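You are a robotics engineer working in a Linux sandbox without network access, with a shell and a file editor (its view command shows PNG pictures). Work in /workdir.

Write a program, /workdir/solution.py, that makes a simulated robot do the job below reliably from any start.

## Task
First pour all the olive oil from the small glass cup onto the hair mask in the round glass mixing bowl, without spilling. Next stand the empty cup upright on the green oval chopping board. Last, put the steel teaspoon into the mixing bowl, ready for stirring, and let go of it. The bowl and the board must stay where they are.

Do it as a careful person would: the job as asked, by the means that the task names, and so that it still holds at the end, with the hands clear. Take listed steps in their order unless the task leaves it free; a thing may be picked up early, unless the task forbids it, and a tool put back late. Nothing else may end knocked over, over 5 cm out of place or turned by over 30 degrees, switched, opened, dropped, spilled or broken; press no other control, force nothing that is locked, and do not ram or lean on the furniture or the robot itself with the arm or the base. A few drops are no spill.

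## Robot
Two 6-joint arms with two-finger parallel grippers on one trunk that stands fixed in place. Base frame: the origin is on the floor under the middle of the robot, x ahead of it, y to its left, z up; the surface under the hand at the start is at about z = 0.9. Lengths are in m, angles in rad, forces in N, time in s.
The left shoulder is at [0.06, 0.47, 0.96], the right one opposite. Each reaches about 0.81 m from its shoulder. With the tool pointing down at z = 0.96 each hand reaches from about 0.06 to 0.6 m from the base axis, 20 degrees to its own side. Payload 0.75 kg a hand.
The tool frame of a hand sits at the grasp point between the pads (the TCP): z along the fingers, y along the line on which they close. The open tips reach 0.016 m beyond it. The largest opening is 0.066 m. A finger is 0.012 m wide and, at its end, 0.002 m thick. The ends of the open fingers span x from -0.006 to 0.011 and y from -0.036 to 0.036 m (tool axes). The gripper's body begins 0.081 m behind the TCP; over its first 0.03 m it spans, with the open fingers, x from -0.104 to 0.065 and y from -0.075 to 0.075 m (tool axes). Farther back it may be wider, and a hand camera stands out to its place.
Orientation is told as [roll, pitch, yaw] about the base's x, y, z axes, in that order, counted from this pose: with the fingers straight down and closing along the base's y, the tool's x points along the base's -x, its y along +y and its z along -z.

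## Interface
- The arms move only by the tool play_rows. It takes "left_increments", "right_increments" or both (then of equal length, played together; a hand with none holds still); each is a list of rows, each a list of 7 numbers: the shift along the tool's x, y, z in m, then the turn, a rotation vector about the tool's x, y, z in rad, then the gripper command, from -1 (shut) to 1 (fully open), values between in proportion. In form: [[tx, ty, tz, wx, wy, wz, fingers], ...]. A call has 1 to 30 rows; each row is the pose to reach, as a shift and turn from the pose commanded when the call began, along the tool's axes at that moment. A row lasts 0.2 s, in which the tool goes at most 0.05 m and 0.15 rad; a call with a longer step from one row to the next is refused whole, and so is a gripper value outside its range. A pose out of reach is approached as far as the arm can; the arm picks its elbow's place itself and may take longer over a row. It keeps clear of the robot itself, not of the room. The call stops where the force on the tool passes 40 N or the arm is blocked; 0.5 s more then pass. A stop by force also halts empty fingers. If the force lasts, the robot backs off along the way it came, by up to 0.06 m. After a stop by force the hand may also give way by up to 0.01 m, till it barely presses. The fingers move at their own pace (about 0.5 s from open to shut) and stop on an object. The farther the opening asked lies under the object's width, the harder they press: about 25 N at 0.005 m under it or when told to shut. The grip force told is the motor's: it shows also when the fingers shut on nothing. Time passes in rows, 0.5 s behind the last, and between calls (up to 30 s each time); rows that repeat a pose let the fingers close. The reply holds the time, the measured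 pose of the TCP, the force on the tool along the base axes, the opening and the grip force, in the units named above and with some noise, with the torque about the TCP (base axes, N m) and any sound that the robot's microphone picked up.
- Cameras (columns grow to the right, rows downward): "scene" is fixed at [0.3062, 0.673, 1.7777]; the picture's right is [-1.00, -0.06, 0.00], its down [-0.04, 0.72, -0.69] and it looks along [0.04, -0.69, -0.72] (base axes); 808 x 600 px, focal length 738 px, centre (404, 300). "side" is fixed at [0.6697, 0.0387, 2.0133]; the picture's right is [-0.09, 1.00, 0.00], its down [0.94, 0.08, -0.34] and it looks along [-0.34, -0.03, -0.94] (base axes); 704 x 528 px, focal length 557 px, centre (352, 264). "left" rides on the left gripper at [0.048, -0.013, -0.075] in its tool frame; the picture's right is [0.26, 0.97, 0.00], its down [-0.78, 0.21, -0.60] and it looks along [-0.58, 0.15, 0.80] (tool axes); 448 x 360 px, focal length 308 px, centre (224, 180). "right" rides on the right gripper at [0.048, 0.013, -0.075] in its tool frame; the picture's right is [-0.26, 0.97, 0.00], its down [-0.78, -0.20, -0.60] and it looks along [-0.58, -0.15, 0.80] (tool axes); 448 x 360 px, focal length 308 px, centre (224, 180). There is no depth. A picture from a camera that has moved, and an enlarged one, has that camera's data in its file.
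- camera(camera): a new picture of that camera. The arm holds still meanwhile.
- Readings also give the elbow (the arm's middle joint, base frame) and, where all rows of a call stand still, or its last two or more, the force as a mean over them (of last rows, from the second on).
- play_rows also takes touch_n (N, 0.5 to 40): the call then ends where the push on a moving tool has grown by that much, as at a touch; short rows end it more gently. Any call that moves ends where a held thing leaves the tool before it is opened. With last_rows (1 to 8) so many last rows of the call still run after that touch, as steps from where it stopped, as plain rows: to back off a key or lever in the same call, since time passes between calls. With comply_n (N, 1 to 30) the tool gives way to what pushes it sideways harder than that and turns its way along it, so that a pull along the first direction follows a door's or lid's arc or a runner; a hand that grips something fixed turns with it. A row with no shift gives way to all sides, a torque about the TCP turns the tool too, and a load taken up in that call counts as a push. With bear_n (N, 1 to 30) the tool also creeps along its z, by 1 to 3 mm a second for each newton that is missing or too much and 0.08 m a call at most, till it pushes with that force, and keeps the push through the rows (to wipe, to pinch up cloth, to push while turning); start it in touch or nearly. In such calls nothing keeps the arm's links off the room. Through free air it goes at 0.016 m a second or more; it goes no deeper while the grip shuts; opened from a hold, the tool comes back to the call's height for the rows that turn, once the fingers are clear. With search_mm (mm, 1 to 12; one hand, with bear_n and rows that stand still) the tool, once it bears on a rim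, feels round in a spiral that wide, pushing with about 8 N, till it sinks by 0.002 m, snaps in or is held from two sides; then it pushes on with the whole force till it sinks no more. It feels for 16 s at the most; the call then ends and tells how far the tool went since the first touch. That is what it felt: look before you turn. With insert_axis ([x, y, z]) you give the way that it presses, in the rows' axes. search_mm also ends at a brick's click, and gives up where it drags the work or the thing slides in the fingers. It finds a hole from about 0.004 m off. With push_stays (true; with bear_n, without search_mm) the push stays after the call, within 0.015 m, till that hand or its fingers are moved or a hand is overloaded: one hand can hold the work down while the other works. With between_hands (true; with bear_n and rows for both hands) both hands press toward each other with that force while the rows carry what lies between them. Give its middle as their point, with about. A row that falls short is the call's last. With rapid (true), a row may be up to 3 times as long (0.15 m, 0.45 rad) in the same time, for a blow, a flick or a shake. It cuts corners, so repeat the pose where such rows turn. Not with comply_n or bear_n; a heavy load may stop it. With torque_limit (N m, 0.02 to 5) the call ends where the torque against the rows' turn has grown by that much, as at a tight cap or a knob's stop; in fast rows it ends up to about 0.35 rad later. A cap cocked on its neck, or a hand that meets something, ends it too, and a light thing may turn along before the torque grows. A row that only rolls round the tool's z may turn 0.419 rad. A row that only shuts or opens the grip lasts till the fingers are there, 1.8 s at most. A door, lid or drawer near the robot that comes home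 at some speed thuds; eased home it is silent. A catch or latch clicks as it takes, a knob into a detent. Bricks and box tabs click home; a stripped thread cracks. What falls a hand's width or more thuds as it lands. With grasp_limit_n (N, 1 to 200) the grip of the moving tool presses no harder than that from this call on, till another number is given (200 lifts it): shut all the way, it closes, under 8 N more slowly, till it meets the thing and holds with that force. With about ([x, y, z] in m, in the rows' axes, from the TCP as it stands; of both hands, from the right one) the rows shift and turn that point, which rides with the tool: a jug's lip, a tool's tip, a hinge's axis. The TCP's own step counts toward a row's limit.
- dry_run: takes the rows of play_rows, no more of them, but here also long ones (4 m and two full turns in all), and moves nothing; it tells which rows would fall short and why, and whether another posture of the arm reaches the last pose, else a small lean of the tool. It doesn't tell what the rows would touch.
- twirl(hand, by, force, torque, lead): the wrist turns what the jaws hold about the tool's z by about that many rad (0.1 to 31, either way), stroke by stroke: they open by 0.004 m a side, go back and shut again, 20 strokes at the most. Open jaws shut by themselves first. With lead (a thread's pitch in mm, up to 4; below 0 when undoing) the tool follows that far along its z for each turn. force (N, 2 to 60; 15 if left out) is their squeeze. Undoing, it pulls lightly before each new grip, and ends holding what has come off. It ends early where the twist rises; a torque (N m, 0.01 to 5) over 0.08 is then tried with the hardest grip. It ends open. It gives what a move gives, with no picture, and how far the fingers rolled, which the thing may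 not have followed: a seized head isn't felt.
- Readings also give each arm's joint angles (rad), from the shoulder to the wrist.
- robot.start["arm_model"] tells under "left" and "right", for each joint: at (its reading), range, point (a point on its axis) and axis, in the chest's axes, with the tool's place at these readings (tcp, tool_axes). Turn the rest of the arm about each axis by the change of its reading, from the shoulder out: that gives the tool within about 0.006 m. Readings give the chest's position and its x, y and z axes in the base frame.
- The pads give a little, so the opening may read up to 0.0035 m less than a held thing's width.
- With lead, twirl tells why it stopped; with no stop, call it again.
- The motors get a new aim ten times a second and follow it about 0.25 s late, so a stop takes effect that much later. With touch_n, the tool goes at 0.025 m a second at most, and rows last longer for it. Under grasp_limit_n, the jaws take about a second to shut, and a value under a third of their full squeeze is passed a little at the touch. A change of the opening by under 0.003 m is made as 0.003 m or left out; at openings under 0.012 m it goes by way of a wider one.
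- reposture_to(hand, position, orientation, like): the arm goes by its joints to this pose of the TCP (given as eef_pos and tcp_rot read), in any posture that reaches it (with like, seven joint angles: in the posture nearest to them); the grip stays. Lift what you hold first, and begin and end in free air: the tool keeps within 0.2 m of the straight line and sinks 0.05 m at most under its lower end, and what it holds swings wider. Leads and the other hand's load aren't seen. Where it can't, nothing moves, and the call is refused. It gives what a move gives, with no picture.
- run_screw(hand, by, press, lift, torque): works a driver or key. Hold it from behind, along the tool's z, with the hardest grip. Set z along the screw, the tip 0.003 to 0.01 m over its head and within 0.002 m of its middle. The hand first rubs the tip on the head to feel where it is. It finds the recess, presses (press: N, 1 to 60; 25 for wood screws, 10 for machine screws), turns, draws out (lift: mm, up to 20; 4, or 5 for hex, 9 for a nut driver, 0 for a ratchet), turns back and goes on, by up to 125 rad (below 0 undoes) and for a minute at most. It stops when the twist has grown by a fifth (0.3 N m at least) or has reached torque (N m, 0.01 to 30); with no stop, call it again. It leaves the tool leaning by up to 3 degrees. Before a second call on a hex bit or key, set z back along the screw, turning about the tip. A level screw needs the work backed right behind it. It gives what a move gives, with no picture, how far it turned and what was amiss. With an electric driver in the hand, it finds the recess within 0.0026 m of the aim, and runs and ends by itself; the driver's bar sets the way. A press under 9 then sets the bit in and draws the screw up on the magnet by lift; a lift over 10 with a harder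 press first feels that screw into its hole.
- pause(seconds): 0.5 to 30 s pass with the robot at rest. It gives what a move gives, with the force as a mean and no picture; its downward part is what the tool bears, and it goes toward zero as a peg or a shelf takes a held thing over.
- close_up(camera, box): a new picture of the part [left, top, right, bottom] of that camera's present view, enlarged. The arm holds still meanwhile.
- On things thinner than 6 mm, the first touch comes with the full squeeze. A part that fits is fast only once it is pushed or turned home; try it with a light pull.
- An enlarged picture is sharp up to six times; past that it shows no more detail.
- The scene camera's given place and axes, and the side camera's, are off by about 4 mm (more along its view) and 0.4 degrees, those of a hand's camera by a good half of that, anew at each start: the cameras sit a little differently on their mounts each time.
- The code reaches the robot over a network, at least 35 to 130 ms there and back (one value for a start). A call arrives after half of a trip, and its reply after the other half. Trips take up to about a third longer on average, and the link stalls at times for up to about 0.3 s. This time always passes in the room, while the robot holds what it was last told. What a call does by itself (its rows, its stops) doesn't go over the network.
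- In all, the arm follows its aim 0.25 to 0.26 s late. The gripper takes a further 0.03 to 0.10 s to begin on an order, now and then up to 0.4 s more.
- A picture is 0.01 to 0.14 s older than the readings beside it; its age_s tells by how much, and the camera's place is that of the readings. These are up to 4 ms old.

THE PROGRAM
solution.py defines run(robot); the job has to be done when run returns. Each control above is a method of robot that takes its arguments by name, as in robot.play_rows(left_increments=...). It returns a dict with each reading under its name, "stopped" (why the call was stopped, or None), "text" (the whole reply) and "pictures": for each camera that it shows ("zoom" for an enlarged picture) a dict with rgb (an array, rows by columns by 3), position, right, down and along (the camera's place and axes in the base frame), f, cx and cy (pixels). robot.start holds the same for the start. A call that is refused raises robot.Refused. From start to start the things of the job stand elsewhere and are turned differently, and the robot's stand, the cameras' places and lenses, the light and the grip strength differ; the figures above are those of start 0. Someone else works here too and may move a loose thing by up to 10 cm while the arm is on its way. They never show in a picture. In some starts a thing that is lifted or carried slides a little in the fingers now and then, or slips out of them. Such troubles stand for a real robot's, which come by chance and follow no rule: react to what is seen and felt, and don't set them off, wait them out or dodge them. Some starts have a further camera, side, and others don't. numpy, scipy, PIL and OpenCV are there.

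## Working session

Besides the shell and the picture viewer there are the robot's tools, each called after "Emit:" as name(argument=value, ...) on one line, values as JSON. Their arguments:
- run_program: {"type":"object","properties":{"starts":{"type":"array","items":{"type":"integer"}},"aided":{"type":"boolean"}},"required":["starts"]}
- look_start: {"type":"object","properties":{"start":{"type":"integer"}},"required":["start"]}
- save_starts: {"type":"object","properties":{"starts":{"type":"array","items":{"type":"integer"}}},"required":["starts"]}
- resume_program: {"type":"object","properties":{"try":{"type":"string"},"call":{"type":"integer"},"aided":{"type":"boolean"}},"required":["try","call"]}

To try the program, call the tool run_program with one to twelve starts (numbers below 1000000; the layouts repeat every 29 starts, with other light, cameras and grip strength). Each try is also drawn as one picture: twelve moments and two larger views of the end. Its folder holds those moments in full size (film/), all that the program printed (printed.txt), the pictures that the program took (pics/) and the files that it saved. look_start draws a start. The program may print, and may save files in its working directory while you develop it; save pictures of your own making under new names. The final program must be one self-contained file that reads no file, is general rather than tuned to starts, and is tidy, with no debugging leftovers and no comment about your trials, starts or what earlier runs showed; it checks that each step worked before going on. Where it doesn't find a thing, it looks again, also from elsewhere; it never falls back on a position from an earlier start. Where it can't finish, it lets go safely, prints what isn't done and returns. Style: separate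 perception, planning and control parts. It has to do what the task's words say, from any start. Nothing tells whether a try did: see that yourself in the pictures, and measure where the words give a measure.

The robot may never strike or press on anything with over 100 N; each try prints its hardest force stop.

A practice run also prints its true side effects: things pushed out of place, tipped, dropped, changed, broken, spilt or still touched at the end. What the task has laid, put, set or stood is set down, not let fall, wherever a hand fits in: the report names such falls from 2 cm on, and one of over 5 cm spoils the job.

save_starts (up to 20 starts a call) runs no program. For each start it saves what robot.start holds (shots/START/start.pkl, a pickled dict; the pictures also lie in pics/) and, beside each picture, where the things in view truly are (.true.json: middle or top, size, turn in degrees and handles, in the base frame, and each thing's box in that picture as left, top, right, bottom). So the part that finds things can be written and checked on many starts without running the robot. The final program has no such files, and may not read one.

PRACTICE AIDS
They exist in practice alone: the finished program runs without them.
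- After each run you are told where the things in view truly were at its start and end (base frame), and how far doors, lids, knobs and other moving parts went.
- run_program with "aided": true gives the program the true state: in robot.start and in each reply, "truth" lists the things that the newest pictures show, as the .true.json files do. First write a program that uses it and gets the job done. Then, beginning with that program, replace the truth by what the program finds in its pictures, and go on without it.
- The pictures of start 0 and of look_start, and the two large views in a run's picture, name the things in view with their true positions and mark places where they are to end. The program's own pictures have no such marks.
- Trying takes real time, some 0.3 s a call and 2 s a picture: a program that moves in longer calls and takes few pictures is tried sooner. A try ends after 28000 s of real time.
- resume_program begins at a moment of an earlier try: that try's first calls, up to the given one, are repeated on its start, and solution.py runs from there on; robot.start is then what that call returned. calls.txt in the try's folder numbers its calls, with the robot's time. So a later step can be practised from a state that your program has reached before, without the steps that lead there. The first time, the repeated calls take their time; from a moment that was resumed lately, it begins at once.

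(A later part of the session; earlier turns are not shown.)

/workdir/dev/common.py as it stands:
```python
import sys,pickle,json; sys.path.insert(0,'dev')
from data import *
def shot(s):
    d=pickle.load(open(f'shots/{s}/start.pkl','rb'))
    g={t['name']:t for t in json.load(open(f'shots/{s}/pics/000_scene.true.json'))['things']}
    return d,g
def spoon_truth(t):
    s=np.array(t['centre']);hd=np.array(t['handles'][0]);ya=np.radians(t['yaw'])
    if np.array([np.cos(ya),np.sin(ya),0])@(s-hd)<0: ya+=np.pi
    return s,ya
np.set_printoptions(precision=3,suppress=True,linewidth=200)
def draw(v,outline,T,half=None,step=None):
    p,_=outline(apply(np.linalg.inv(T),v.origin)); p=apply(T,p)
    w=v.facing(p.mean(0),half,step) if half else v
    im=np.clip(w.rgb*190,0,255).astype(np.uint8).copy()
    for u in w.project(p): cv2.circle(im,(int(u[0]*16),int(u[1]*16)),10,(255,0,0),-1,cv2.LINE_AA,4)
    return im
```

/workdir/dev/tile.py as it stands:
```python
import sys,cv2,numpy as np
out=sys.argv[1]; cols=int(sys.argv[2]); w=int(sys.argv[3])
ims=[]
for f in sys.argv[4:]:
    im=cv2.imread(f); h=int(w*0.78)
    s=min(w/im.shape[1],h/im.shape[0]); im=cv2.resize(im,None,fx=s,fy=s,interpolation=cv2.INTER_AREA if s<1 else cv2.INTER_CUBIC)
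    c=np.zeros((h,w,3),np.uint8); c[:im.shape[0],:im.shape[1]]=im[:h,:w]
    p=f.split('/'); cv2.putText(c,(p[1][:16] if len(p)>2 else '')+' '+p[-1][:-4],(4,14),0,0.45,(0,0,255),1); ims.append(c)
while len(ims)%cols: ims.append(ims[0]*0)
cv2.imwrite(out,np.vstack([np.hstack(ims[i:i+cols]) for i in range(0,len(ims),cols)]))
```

```bash
cd /workdir; P=runs/004_start5/pics; python3 dev/tile.py dev/t.png 4 440 $P/008_left.png $P/012_left.png $P/015_left.png $P/020_left.png $P/023_left.png $P/028_left.png $P/035_left.png $P/041_left.png $P/021_zoom.png $P/024_zoom.png $P/036_zoom.png $P/046_zoom.png; cat runs/004_start5/printed.txt | cut -c1-330
```

```text
move 1 t 4.0 err [-0.0029  0.0026 -0.0033] [1.1 0.3 0.3] F [-12.5, 8.6, -6.6] w 0.0429 0.0 None cup {'centre': [0.43, 0.095, 0.925], 'yaw': 104.0, 'tilt': 0, 'foot_top_z': [0.9, 0.951]}
  resid [ 0.0013 -0.0002  0.0005]
settled 3 t 5.5 err [-0.0031  0.0001 -0.0026] [ 0.6  0.2 -0.5] F [-9.1, 5.4, -3.5] w 0.0429 0.1 None cup {'centre': [0.43, 0.095, 0.925], 'yaw': 104.0, 'tilt': 0, 'foot_top_z': [0.9, 0.951]}
move 5 t 7.0 err [0.001  0.0012 0.0044] [ 0.1 -0.4  0.3] F [3.5, -0.3, 6.7] w 0.0429 0.1 None cup {'centre': [0.43, 0.095, 0.925], 'yaw': 104.0, 'tilt': 0, 'foot_top_z': [0.9, 0.951]}
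  resid [-0.0006 -0.0008  0.0004]
settled 6 t 7.8 err [0.0005 0.0004 0.0047] [ 0.5 -0.6  0.2] F [3.4, -0.6, 7.0] w 0.0429 0.0 None cup {'centre': [0.43, 0.095, 0.925], 'yaw': 104.0, 'tilt': 0, 'foot_top_z': [0.9, 0.951]}
move 8 t 9.8 err [0.0004 0.0017 0.0024] [ 0.5 -0.2 -0.1] F [-0.6, 3.9, 4.3] w 0.0429 0.0 None cup {'centre': [0.43, 0.095, 0.925], 'yaw': 104.0, 'tilt': 0, 'foot_top_z': [0.9, 0.951]}
  resid [ 0.0007 -0.0009  0.0012]
settled 9 t 10.6 err [0.001  0.0008 0.0036] [ 0.3 -0.4 -0.2] F [3.6, -0.7, 7.7] w 0.0429 0.0 None cup {'centre': [0.43, 0.095, 0.925], 'yaw': 104.0, 'tilt': 0, 'foot_top_z': [0.9, 0.951]}
move 11 t 12.7 err [-0.0021  0.0047 -0.0037] [ 0.7  0.4 -0.1] F [-12.6, 8.8, 1.2] w 0.0429 0.0 None cup {'centre': [0.43, 0.095, 0.925], 'yaw': 104.0, 'tilt': 0, 'foot_top_z': [0.9, 0.951]}
  resid [0.0009 0.0002 0.0012]
settled 12 t 13.7 err [-0.0013  0.0049 -0.0025] [ 0.8  0.4 -0.2] F [-11.3, 8.9, -0.3] w 0.0429 0.0 None cup {'centre': [0.43, 0.095, 0.925], 'yaw': 104.0, 'tilt': 0, 'foot_top_z': [0.9, 0.951]}
closed 16 t 15.7 err [-0.0007  0.004  -0.0022] [ 0.7  0.1 -0.1] F [-11.3, 6.5, 0.0] w 0.0051 20.7 None cup {'centre': [0.426, 0.091, 0.926], 'yaw': 104.0, 'tilt': 1, 'foot_top_z': [0.9, 0.951]}
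lifted 19 t 18.6 err [ 0.0015  0.0002 -0.0238] [ 2.1  1.8 -0.1] F [-0.1, 1.9, -9.9] w 0.0038 21.2 None cup {'centre': [0.432, 0.083, 1.004], 'yaw': 111.0, 'tilt': 6, 'foot_top_z': [0.973, 1.035]}
over 22 t 21.4 err [-0.0294  0.0756  0.0013] [ 0.  -0.9 12.6] F [-0.2, 0.6, 2.7] w 0.0038 20.9 None cup {'centre': [0.477, -0.021, 1.025], 'yaw': 95.0, 'tilt': 9, 'foot_top_z': [0.992, 1.058]}
tilt 35 23 t 23.3 err [-0.0276  0.069  -0.0289] [ 2.1  1.6 12.1] F [22.7, -26.7, 6.8] w 0.0038 21.1 None cup {'centre': [0.484, -0.021, 1.008], 'yaw': 94.0, 'tilt': 38, 'foot_top_z': [0.958, 1.058]}
tilt 55 26 t 25.5 err [-0.0273  0.0654 -0.0297] [ 2.3  1.2 12.2] F [16.5, -25.3, 3.7] w 0.0038 20.8 None cup {'centre': [0.479, -0.026, 1.017], 'yaw': 97.0, 'tilt': 58, 'foot_top_z': [0.962, 1.073]}
tilt 70 29 t 27.6 err [-0.026   0.0602 -0.0263] [ 1.9  0.9 11.9] F [12.3, -22.4, 1.1] w 0.0038 21.1 None cup {'centre': [0.472, -0.033, 1.026], 'yaw': 101.0, 'tilt': 73, 'foot_top_z': [0.97, 1.081]}
tilt 85 32 t 29.8 err [-0.0251  0.0603 -0.0125] [ 0.9  0.3 11.9] F [4.8, -12.6, 2.3] w 0.0038 21.3 None cup {'centre': [0.461, -0.037, 1.042], 'yaw': 106.0, 'tilt': 88, 'foot_top_z': [0.991, 1.094]}
tilt 105 35 t 31.9 err [-0.0242  0.0556 -0.0024] [-0.   0.3 12.1] F [2.6, -0.7, 4.7] w 0.0038 21.1 None cup {'centre': [0.444, -0.046, 1.061], 'yaw': 114.0, 'tilt': 108, 'foot_top_z': [1.004, 1.117]}
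back 41 t 40.3 err [-0.0321  0.0735 -0.0029] [ 0.6 -0.6 11.7] F [-4.0, 3.6, 1.4] w 0.0035 21.3 None cup {'centre': [0.474, -0.024, 1.018], 'yaw': 94.0, 'tilt': 11, 'foot_top_z': [0.983, 1.053]}
above 46 t 50.2 err [-0.0939  0.0831 -0.0103] [ 0.   1.  12.1] F [17.2, 0.4, 1.9] w 0.0029 20.5 None cup {'centre': [0.49, 0.281, 0.934], 'yaw': 109.0, 'tilt': 11, 'foot_top_z': [0.899, 0.969]}
touch 48 t 51.6 err [0. 0. 0.] [0. 0. 0.] F [2.6, -0.8, 0.2] w 0.0032 20.5 stopped in row 4 (left hand): the force on the tool changed by as much as was asked; the commanded pose now lies on the row's line, as far along as the tool got cup {'centre': [0.49, 0.28, 0.934], 'yaw': 110.0, 'tilt': 10, 'foot_top_z': [0.9, 0.968]}
t: 51.6
left_eef_pos: [0.5164, 0.3126, 0.9637]
left_tcp_rot: [-0.232, -0.597, -0.66]
left_contact_force: [2.6, -0.8, 0.2]
left_torque: [0.06, -0.04, 0.12]
left_grip_width: 0.0032
left_gripper_force: 20.5
left_joint angles: [0.134, 0.223, 0.0, 1.74, 0.661, 0.878, -0.953]
left_elbow: [0.1828, 0.4531, 1.2391]
right_eef_pos: [0.3003, -0.4698, 1.1575]
right_tcp_rot: [0.0, 0.009, 0.004]
right_contact_force: [1.2, 1.1, 0.2]
right_torque: [0.01, 0.0, 0.03]
right_grip_width: 0.0659
right_gripper_force: 0.0
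right_joint angles: [0.002, -0.337, 0.0, 1.587, 0.0, 1.901, -0.003]
right_elbow: [0.0169, -0.4702, 1.263]
left joints allow a turn about the tool's z of: [2.094, -4.014]
chest position: [-0.0001, 0.0001, 0.9599]
chest axes: [[1.0, 0.0, 0.0], [0.0, 1.0, 0.0], [0.0, 0.0, 1.0]]
stopped in row 4 (left hand): the force on the tool changed by as much as was asked; the commanded pose now lies on the row's line, as far along as the tool got [ 0.0041 -0.0018  0.0142]
open 49 t 53.2 err [-0.0002  0.     -0.0001] [ 0.  -0.2 -0.3] F [6.0, -0.6, 0.3] w 0.0301 0.1 None cup {'centre': [0.493, 0.278, 0.93], 'yaw': 111.0, 'tilt': 0, 'foot_top_z': [0.905, 0.956]}
away 51 t 55.8 err [-0.0026 -0.002  -0.0132] [ 0.2  1.2 -0.7] F [-0.1, -0.6, -9.6] w 0.0301 0.0 None cup {'centre': [0.493, 0.278, 0.93], 'yaw': 111.0, 'tilt': 0, 'foot_top_z': [0.905, 0.956]}
```

View /workdir/dev/t.png

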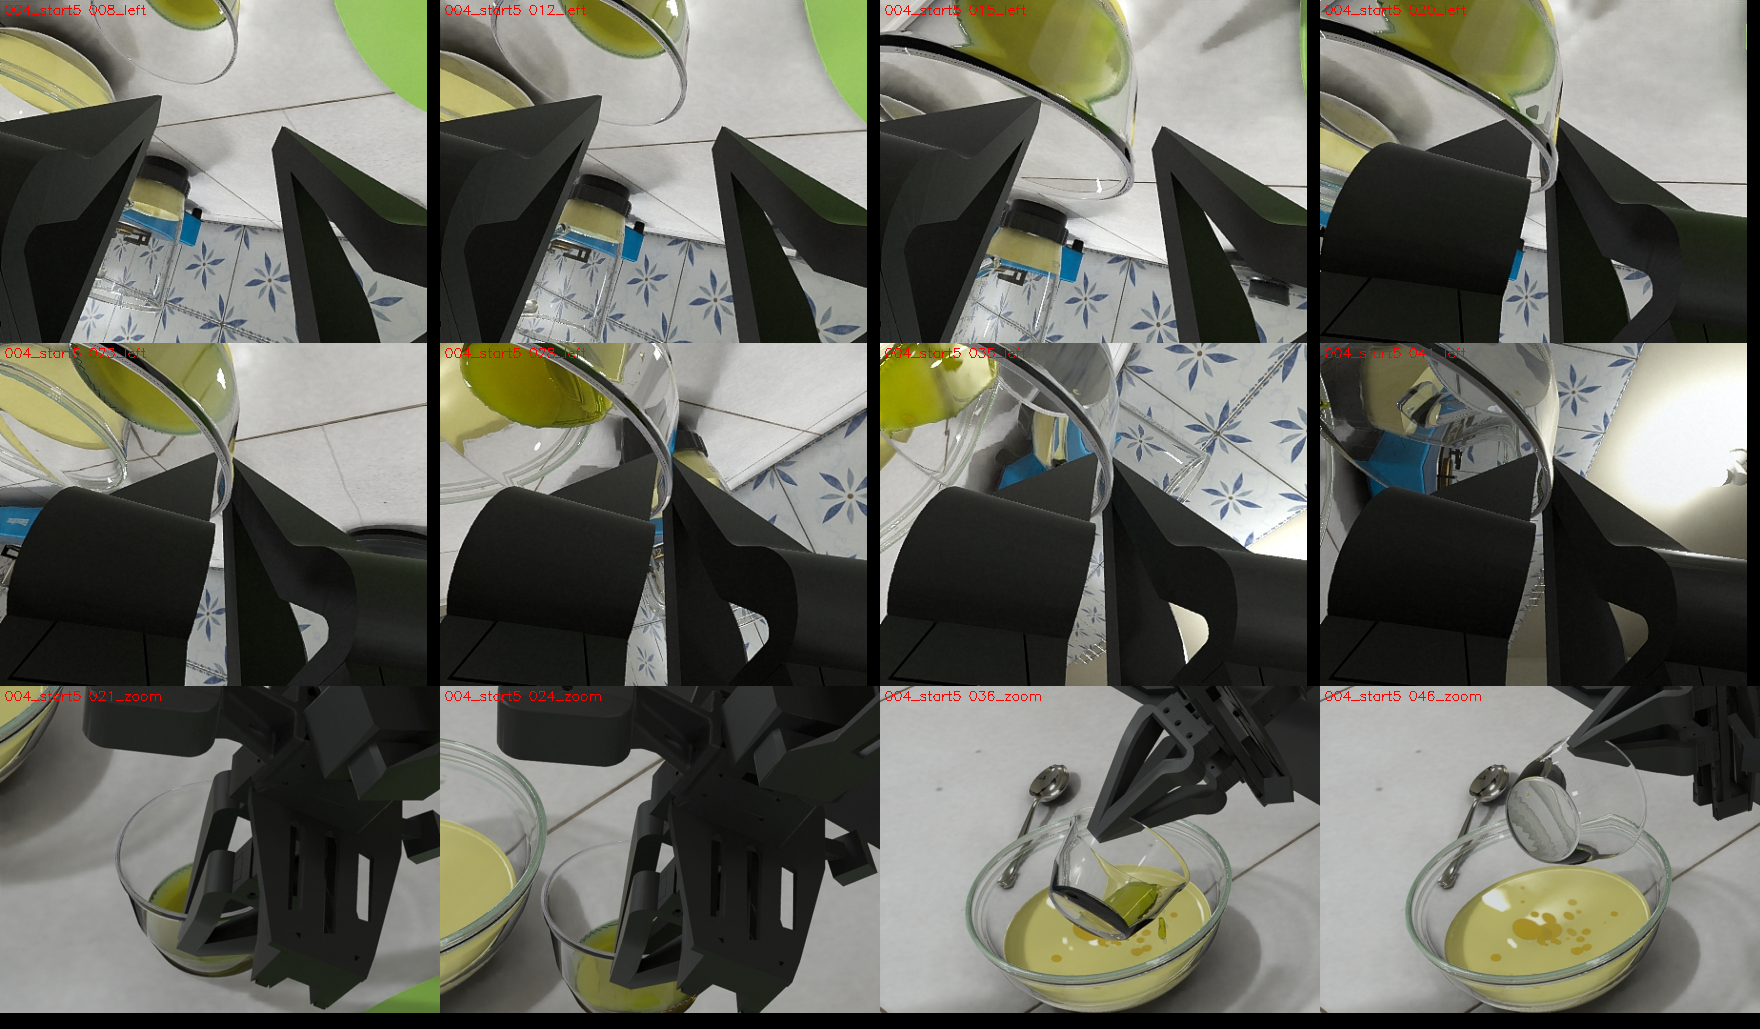

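```bash
cd /workdir; cat dev/t_cup.py dev/t_bs.py dev/t_false.py | cut -c1-260; python3 - <<'E'
import sys; sys.path.insert(0,'dev')
from common import *
for s in range(29):
    d,g=shot(s)
    c=np.array(g['small glass cup']['centre']);b=np.array(g['glass mixing bowl']['centre']);sp,ya=spoon_truth(g['teaspoon']);bo=np.array(g['oval chopping board']['centre'])
    gp=sp-0.022*np.array([np.cos(ya),np.sin(ya),0]); jug=bo[:2]+[.213,-.455]
    print(s,'cup',c[:2],'bowl',b[:2],'grip',gp[:2],'yaw %4.0f'%np.degrees(ya),'grip-bowl %.3f'%np.linalg.norm((gp-b)[:2]),'grip-jug %.3f'%np.linalg.norm(gp[:2]-jug),'bowl-jug %.3f'%np.linalg.norm(b[:2]-jug),'cup-bowl %.3f'%np.linalg.norm((c-b)[:2]),'Lreach %.3f'%np.linalg.norm(b[:2]-[.06,.47]),'Rreach %.3f'%np.linalg.norm(b[:2]-[.06,-.47]))
E
```

```text
exec(open('dev/base.py').read());exec(open('dev/percept.py').read());exec(open('dev/common.py').read())
import time
ims=[];lab=[]
for s in [0,1,2,4,6,8,12,15]:
    L=load(f'runs/005_start{s}'); g={t['name']:t for t in L[0]['truth']}; c=np.array(g['small glass cup']['centre']);c[2]=.9
    G=pose(np.eye(3),c); 
    for e in L:
        if e.get('tag') in ('cup_far','cup_steep','cup_look','cup_near'):
            v=View(e['pictures']['left']); t=time.time()
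            f=fit_outline(v,cup_outline,G,[.01,.01,.01,.04,.04,.001],.0007)
            print(s,e['tag'],(apply(f.pose,[0,0,.051])-c-[0,0,.051])*1000,np.degrees(rotvec(f.pose[:3,:3]))[:2],'%.3f %.2f'%(f.score,f.seen),'%.1fs'%(time.time()-t))
            ims.append(draw(v,cup_outline,f.pose,.055,.00045));lab.append(f"{s} {e['tag']}")
grid(ims,8,240,labels=lab,ar=1)
exec(open('dev/base.py').read());exec(open('dev/percept.py').read());exec(open('dev/common.py').read())
ims=[];lab=[]
for s in [0,1,2,4,6,8,12,15]:
    L=load(f'runs/005_start{s}'); g={t['name']:t for t in L[0]['truth']}; b=np.array(g['glass mixing bowl']['centre']);b[2]=.9
    c,ya=spoon_truth(g['teaspoon']);c[2]=.9; out=f'{s}'
    for e in L:
        tag=e.get('tag','')
        if tag.startswith('bowl') or e['i']==2:
            v=View(list(e['pictures'].values())[0])
            f=fit_outline(v,bowl_outline,pose(np.eye(3),b),[.012,.012,.01,.04,.04,.001],.0012)
            out+=f" |B {((apply(f.pose,[0,0,.05])-b-[0,0,.05])*1000).round()} {np.degrees(rotvec(f.pose[:3,:3]))[:2].round()} {f.score:.2f}"
            ims.append(draw(v,bowl_outline,f.pose,.11,.0009));lab.append(f"{s} {tag}")
        if tag.startswith('spoon') or e['i']==3:
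            v=View(list(e['pictures'].values())[0])
            f=fit_outline(v,spoon_outline,pose(turn(ya*UP),c),[.01,.01,.008,.02,.02,.06],.0007)
            out+=f" |S {((apply(f.pose,[0,0,0])-c)*1000).round()} {np.degrees(rotvec(f.pose[:3,:3]@turn(-ya*UP))).round()} {f.score:.2f}"
            ims.append(draw(v,spoon_outline,f.pose,.085,.0007));lab.append(f"{s} {tag}")
    print(out)
grid(ims[:40],8,240,labels=lab,ar=1)
exec(open('dev/base.py').read());exec(open('dev/percept.py').read());exec(open('dev/coarse.py').read());exec(open('dev/common.py').read())
names={'cup':'small glass cup','bowl':'glass mixing bowl','board':'oval chopping board','spoon':'teaspoon'}
R=[]
for kind in [BOWL,CUP,SPOON]:
  rr=[]
  for s in range(40):
    d,g=shot(s)
    for cam in ['scene','side']:
        v=View(d['pictures'][cam]); c=np.array(g[names[kind.name]]['centre'][:2])
        for sc,P in candidates(v,kind):
            e=np.linalg.norm(P[:2,3]-c); f=fit_outline(v,kind.outline,P,[.005,.005,.002,.005,.005,.05],kind.step)
            rr.append((e<.035,sc*f.score,f'{s}{cam[:2]} {sc:.2f} {f.score:.2f} {f.seen:.2f}',draw(v,kind.outline,f.pose,.11,.0011)))
  F=sorted([r for r in rr if not r[0]],key=lambda r:-r[1]); T=sorted([r for r in rr if r[0]],key=lambda r:r[1])
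  R+=F[:9 if kind is SPOON else 4]+T[:9 if kind is SPOON else 5]
grid([r[3] for r in R],9,200,labels=[('T ' if r[0] else 'F ')+r[2] for r in R],ar=1)
0 cup [0.392 0.056] bowl [ 0.424 -0.084] grip [ 0.421 -0.38 ] yaw   -7 grip-bowl 0.296 grip-jug 0.309 bowl-jug 0.291 cup-bowl 0.144 Lreach 0.663 Rreach 0.531
1 cup [0.532 0.1  ] bowl [ 0.47 -0.05] grip [ 0.347 -0.265] yaw  172 grip-bowl 0.248 grip-jug 0.350 bowl-jug 0.243 cup-bowl 0.162 Lreach 0.662 Rreach 0.587
2 cup [0.479 0.155] bowl [ 0.407 -0.024] grip [ 0.344 -0.225] yaw  145 grip-bowl 0.210 grip-jug 0.356 bowl-jug 0.291 cup-bowl 0.193 Lreach 0.604 Rreach 0.565
3 cup [0.477 0.103] bowl [ 0.47 -0.05] grip [ 0.476 -0.197] yaw  -73 grip-bowl 0.147 grip-jug 0.210 bowl-jug 0.243 cup-bowl 0.153 Lreach 0.662 Rreach 0.587
4 cup [0.45  0.145] bowl [0.47 0.  ] grip [ 0.409 -0.288] yaw   15 grip-bowl 0.294 grip-jug 0.323 bowl-jug 0.243 cup-bowl 0.146 Lreach 0.624 Rreach 0.624
5 cup [0.43  0.095] bowl [ 0.446 -0.093] grip [ 0.411 -0.249] yaw -144 grip-bowl 0.160 grip-jug 0.284 bowl-jug 0.248 cup-bowl 0.189 Lreach 0.683 Rreach 0.540
6 cup [0.46  0.139] bowl [0.47 0.  ] grip [ 0.319 -0.094] yaw -120 grip-bowl 0.178 grip-jug 0.365 bowl-jug 0.243 cup-bowl 0.139 Lreach 0.624 Rreach 0.624
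7 cup [0.438 0.147] bowl [0.47 0.  ] grip [ 0.369 -0.142] yaw  -21 grip-bowl 0.174 grip-jug 0.315 bowl-jug 0.243 cup-bowl 0.150 Lreach 0.624 Rreach 0.624
8 cup [0.515 0.102] bowl [ 0.52 -0.05] grip [ 0.445 -0.276] yaw -129 grip-bowl 0.238 grip-jug 0.308 bowl-jug 0.243 cup-bowl 0.152 Lreach 0.694 Rreach 0.623
9 cup [0.488 0.11 ] bowl [ 0.476 -0.039] grip [ 0.554 -0.311] yaw -162 grip-bowl 0.283 grip-jug 0.230 bowl-jug 0.287 cup-bowl 0.149 Lreach 0.657 Rreach 0.599
10 cup [0.509 0.043] bowl [ 0.47 -0.1 ] grip [ 0.439 -0.254] yaw  -62 grip-bowl 0.157 grip-jug 0.247 bowl-jug 0.243 cup-bowl 0.148 Lreach 0.702 Rreach 0.552
11 cup [0.425 0.158] bowl [ 0.424 -0.014] grip [ 0.3   -0.232] yaw  117 grip-bowl 0.250 grip-jug 0.400 bowl-jug 0.279 cup-bowl 0.172 Lreach 0.606 Rreach 0.583
12 cup [0.568 0.093] bowl [ 0.407 -0.027] grip [ 0.452 -0.214] yaw  -33 grip-bowl 0.192 grip-jug 0.285 bowl-jug 0.355 cup-bowl 0.201 Lreach 0.606 Rreach 0.563
13 cup [0.5   0.155] bowl [0.457 0.015] grip [ 0.396 -0.287] yaw  -50 grip-bowl 0.308 grip-jug 0.334 bowl-jug 0.262 cup-bowl 0.146 Lreach 0.604 Rreach 0.627
14 cup [0.462 0.155] bowl [ 0.442 -0.025] grip [ 0.403 -0.167] yaw   12 grip-bowl 0.147 grip-jug 0.333 bowl-jug 0.305 cup-bowl 0.181 Lreach 0.625 Rreach 0.586
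15 cup [0.528 0.06 ] bowl [ 0.47 -0.1 ] grip [ 0.398 -0.403] yaw  151 grip-bowl 0.311 grip-jug 0.340 bowl-jug 0.243 cup-bowl 0.170 Lreach 0.702 Rreach 0.552
16 cup [0.386 0.151] bowl [0.47 0.  ] grip [ 0.472 -0.166] yaw -142 grip-bowl 0.166 grip-jug 0.216 bowl-jug 0.243 cup-bowl 0.173 Lreach 0.624 Rreach 0.624
17 cup [0.498 0.165] bowl [ 0.399 -0.012] grip [ 0.37  -0.219] yaw -169 grip-bowl 0.209 grip-jug 0.330 bowl-jug 0.303 cup-bowl 0.203 Lreach 0.589 Rreach 0.570
18 cup [0.415 0.063] bowl [ 0.355 -0.125] grip [ 0.419 -0.368] yaw  126 grip-bowl 0.251 grip-jug 0.304 bowl-jug 0.341 cup-bowl 0.197 Lreach 0.664 Rreach 0.454
19 cup [0.39  0.144] bowl [ 0.37  -0.067] grip [ 0.403 -0.275] yaw  -74 grip-bowl 0.210 grip-jug 0.321 bowl-jug 0.317 cup-bowl 0.212 Lreach 0.620 Rreach 0.508
20 cup [0.384 0.153] bowl [0.47 0.  ] grip [ 0.374 -0.248] yaw  -31 grip-bowl 0.266 grip-jug 0.335 bowl-jug 0.243 cup-bowl 0.176 Lreach 0.624 Rreach 0.624
21 cup [0.424 0.165] bowl [0.399 0.01 ] grip [ 0.377 -0.177] yaw  142 grip-bowl 0.188 grip-jug 0.311 bowl-jug 0.311 cup-bowl 0.157 Lreach 0.571 Rreach 0.588
22 cup [0.44  0.142] bowl [ 0.454 -0.005] grip [ 0.434 -0.167] yaw  -97 grip-bowl 0.163 grip-jug 0.254 bowl-jug 0.255 cup-bowl 0.148 Lreach 0.617 Rreach 0.609
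23 cup [0.511 0.069] bowl [0.344 0.006] grip [ 0.452 -0.334] yaw   94 grip-bowl 0.357 grip-jug 0.285 bowl-jug 0.381 cup-bowl 0.178 Lreach 0.544 Rreach 0.554
24 cup [0.391 0.166] bowl [ 0.412 -0.02 ] grip [ 0.423 -0.238] yaw  171 grip-bowl 0.219 grip-jug 0.312 bowl-jug 0.275 cup-bowl 0.187 Lreach 0.603 Rreach 0.571
25 cup [0.515 0.108] bowl [ 0.45  -0.068] grip [ 0.56  -0.263] yaw  -91 grip-bowl 0.224 grip-jug 0.198 bowl-jug 0.300 cup-bowl 0.188 Lreach 0.664 Rreach 0.560
26 cup [0.514 0.112] bowl [ 0.47 -0.05] grip [ 0.316 -0.189] yaw  153 grip-bowl 0.208 grip-jug 0.368 bowl-jug 0.243 cup-bowl 0.168 Lreach 0.662 Rreach 0.587
27 cup [0.531 0.107] bowl [ 0.391 -0.121] grip [ 0.421 -0.303] yaw -126 grip-bowl 0.185 grip-jug 0.295 bowl-jug 0.296 cup-bowl 0.268 Lreach 0.677 Rreach 0.481
28 cup [0.525 0.165] bowl [0.47 0.  ] grip [ 0.362 -0.152] yaw  -98 grip-bowl 0.187 grip-jug 0.323 bowl-jug 0.243 cup-bowl 0.174 Lreach 0.624 Rreach 0.624
```

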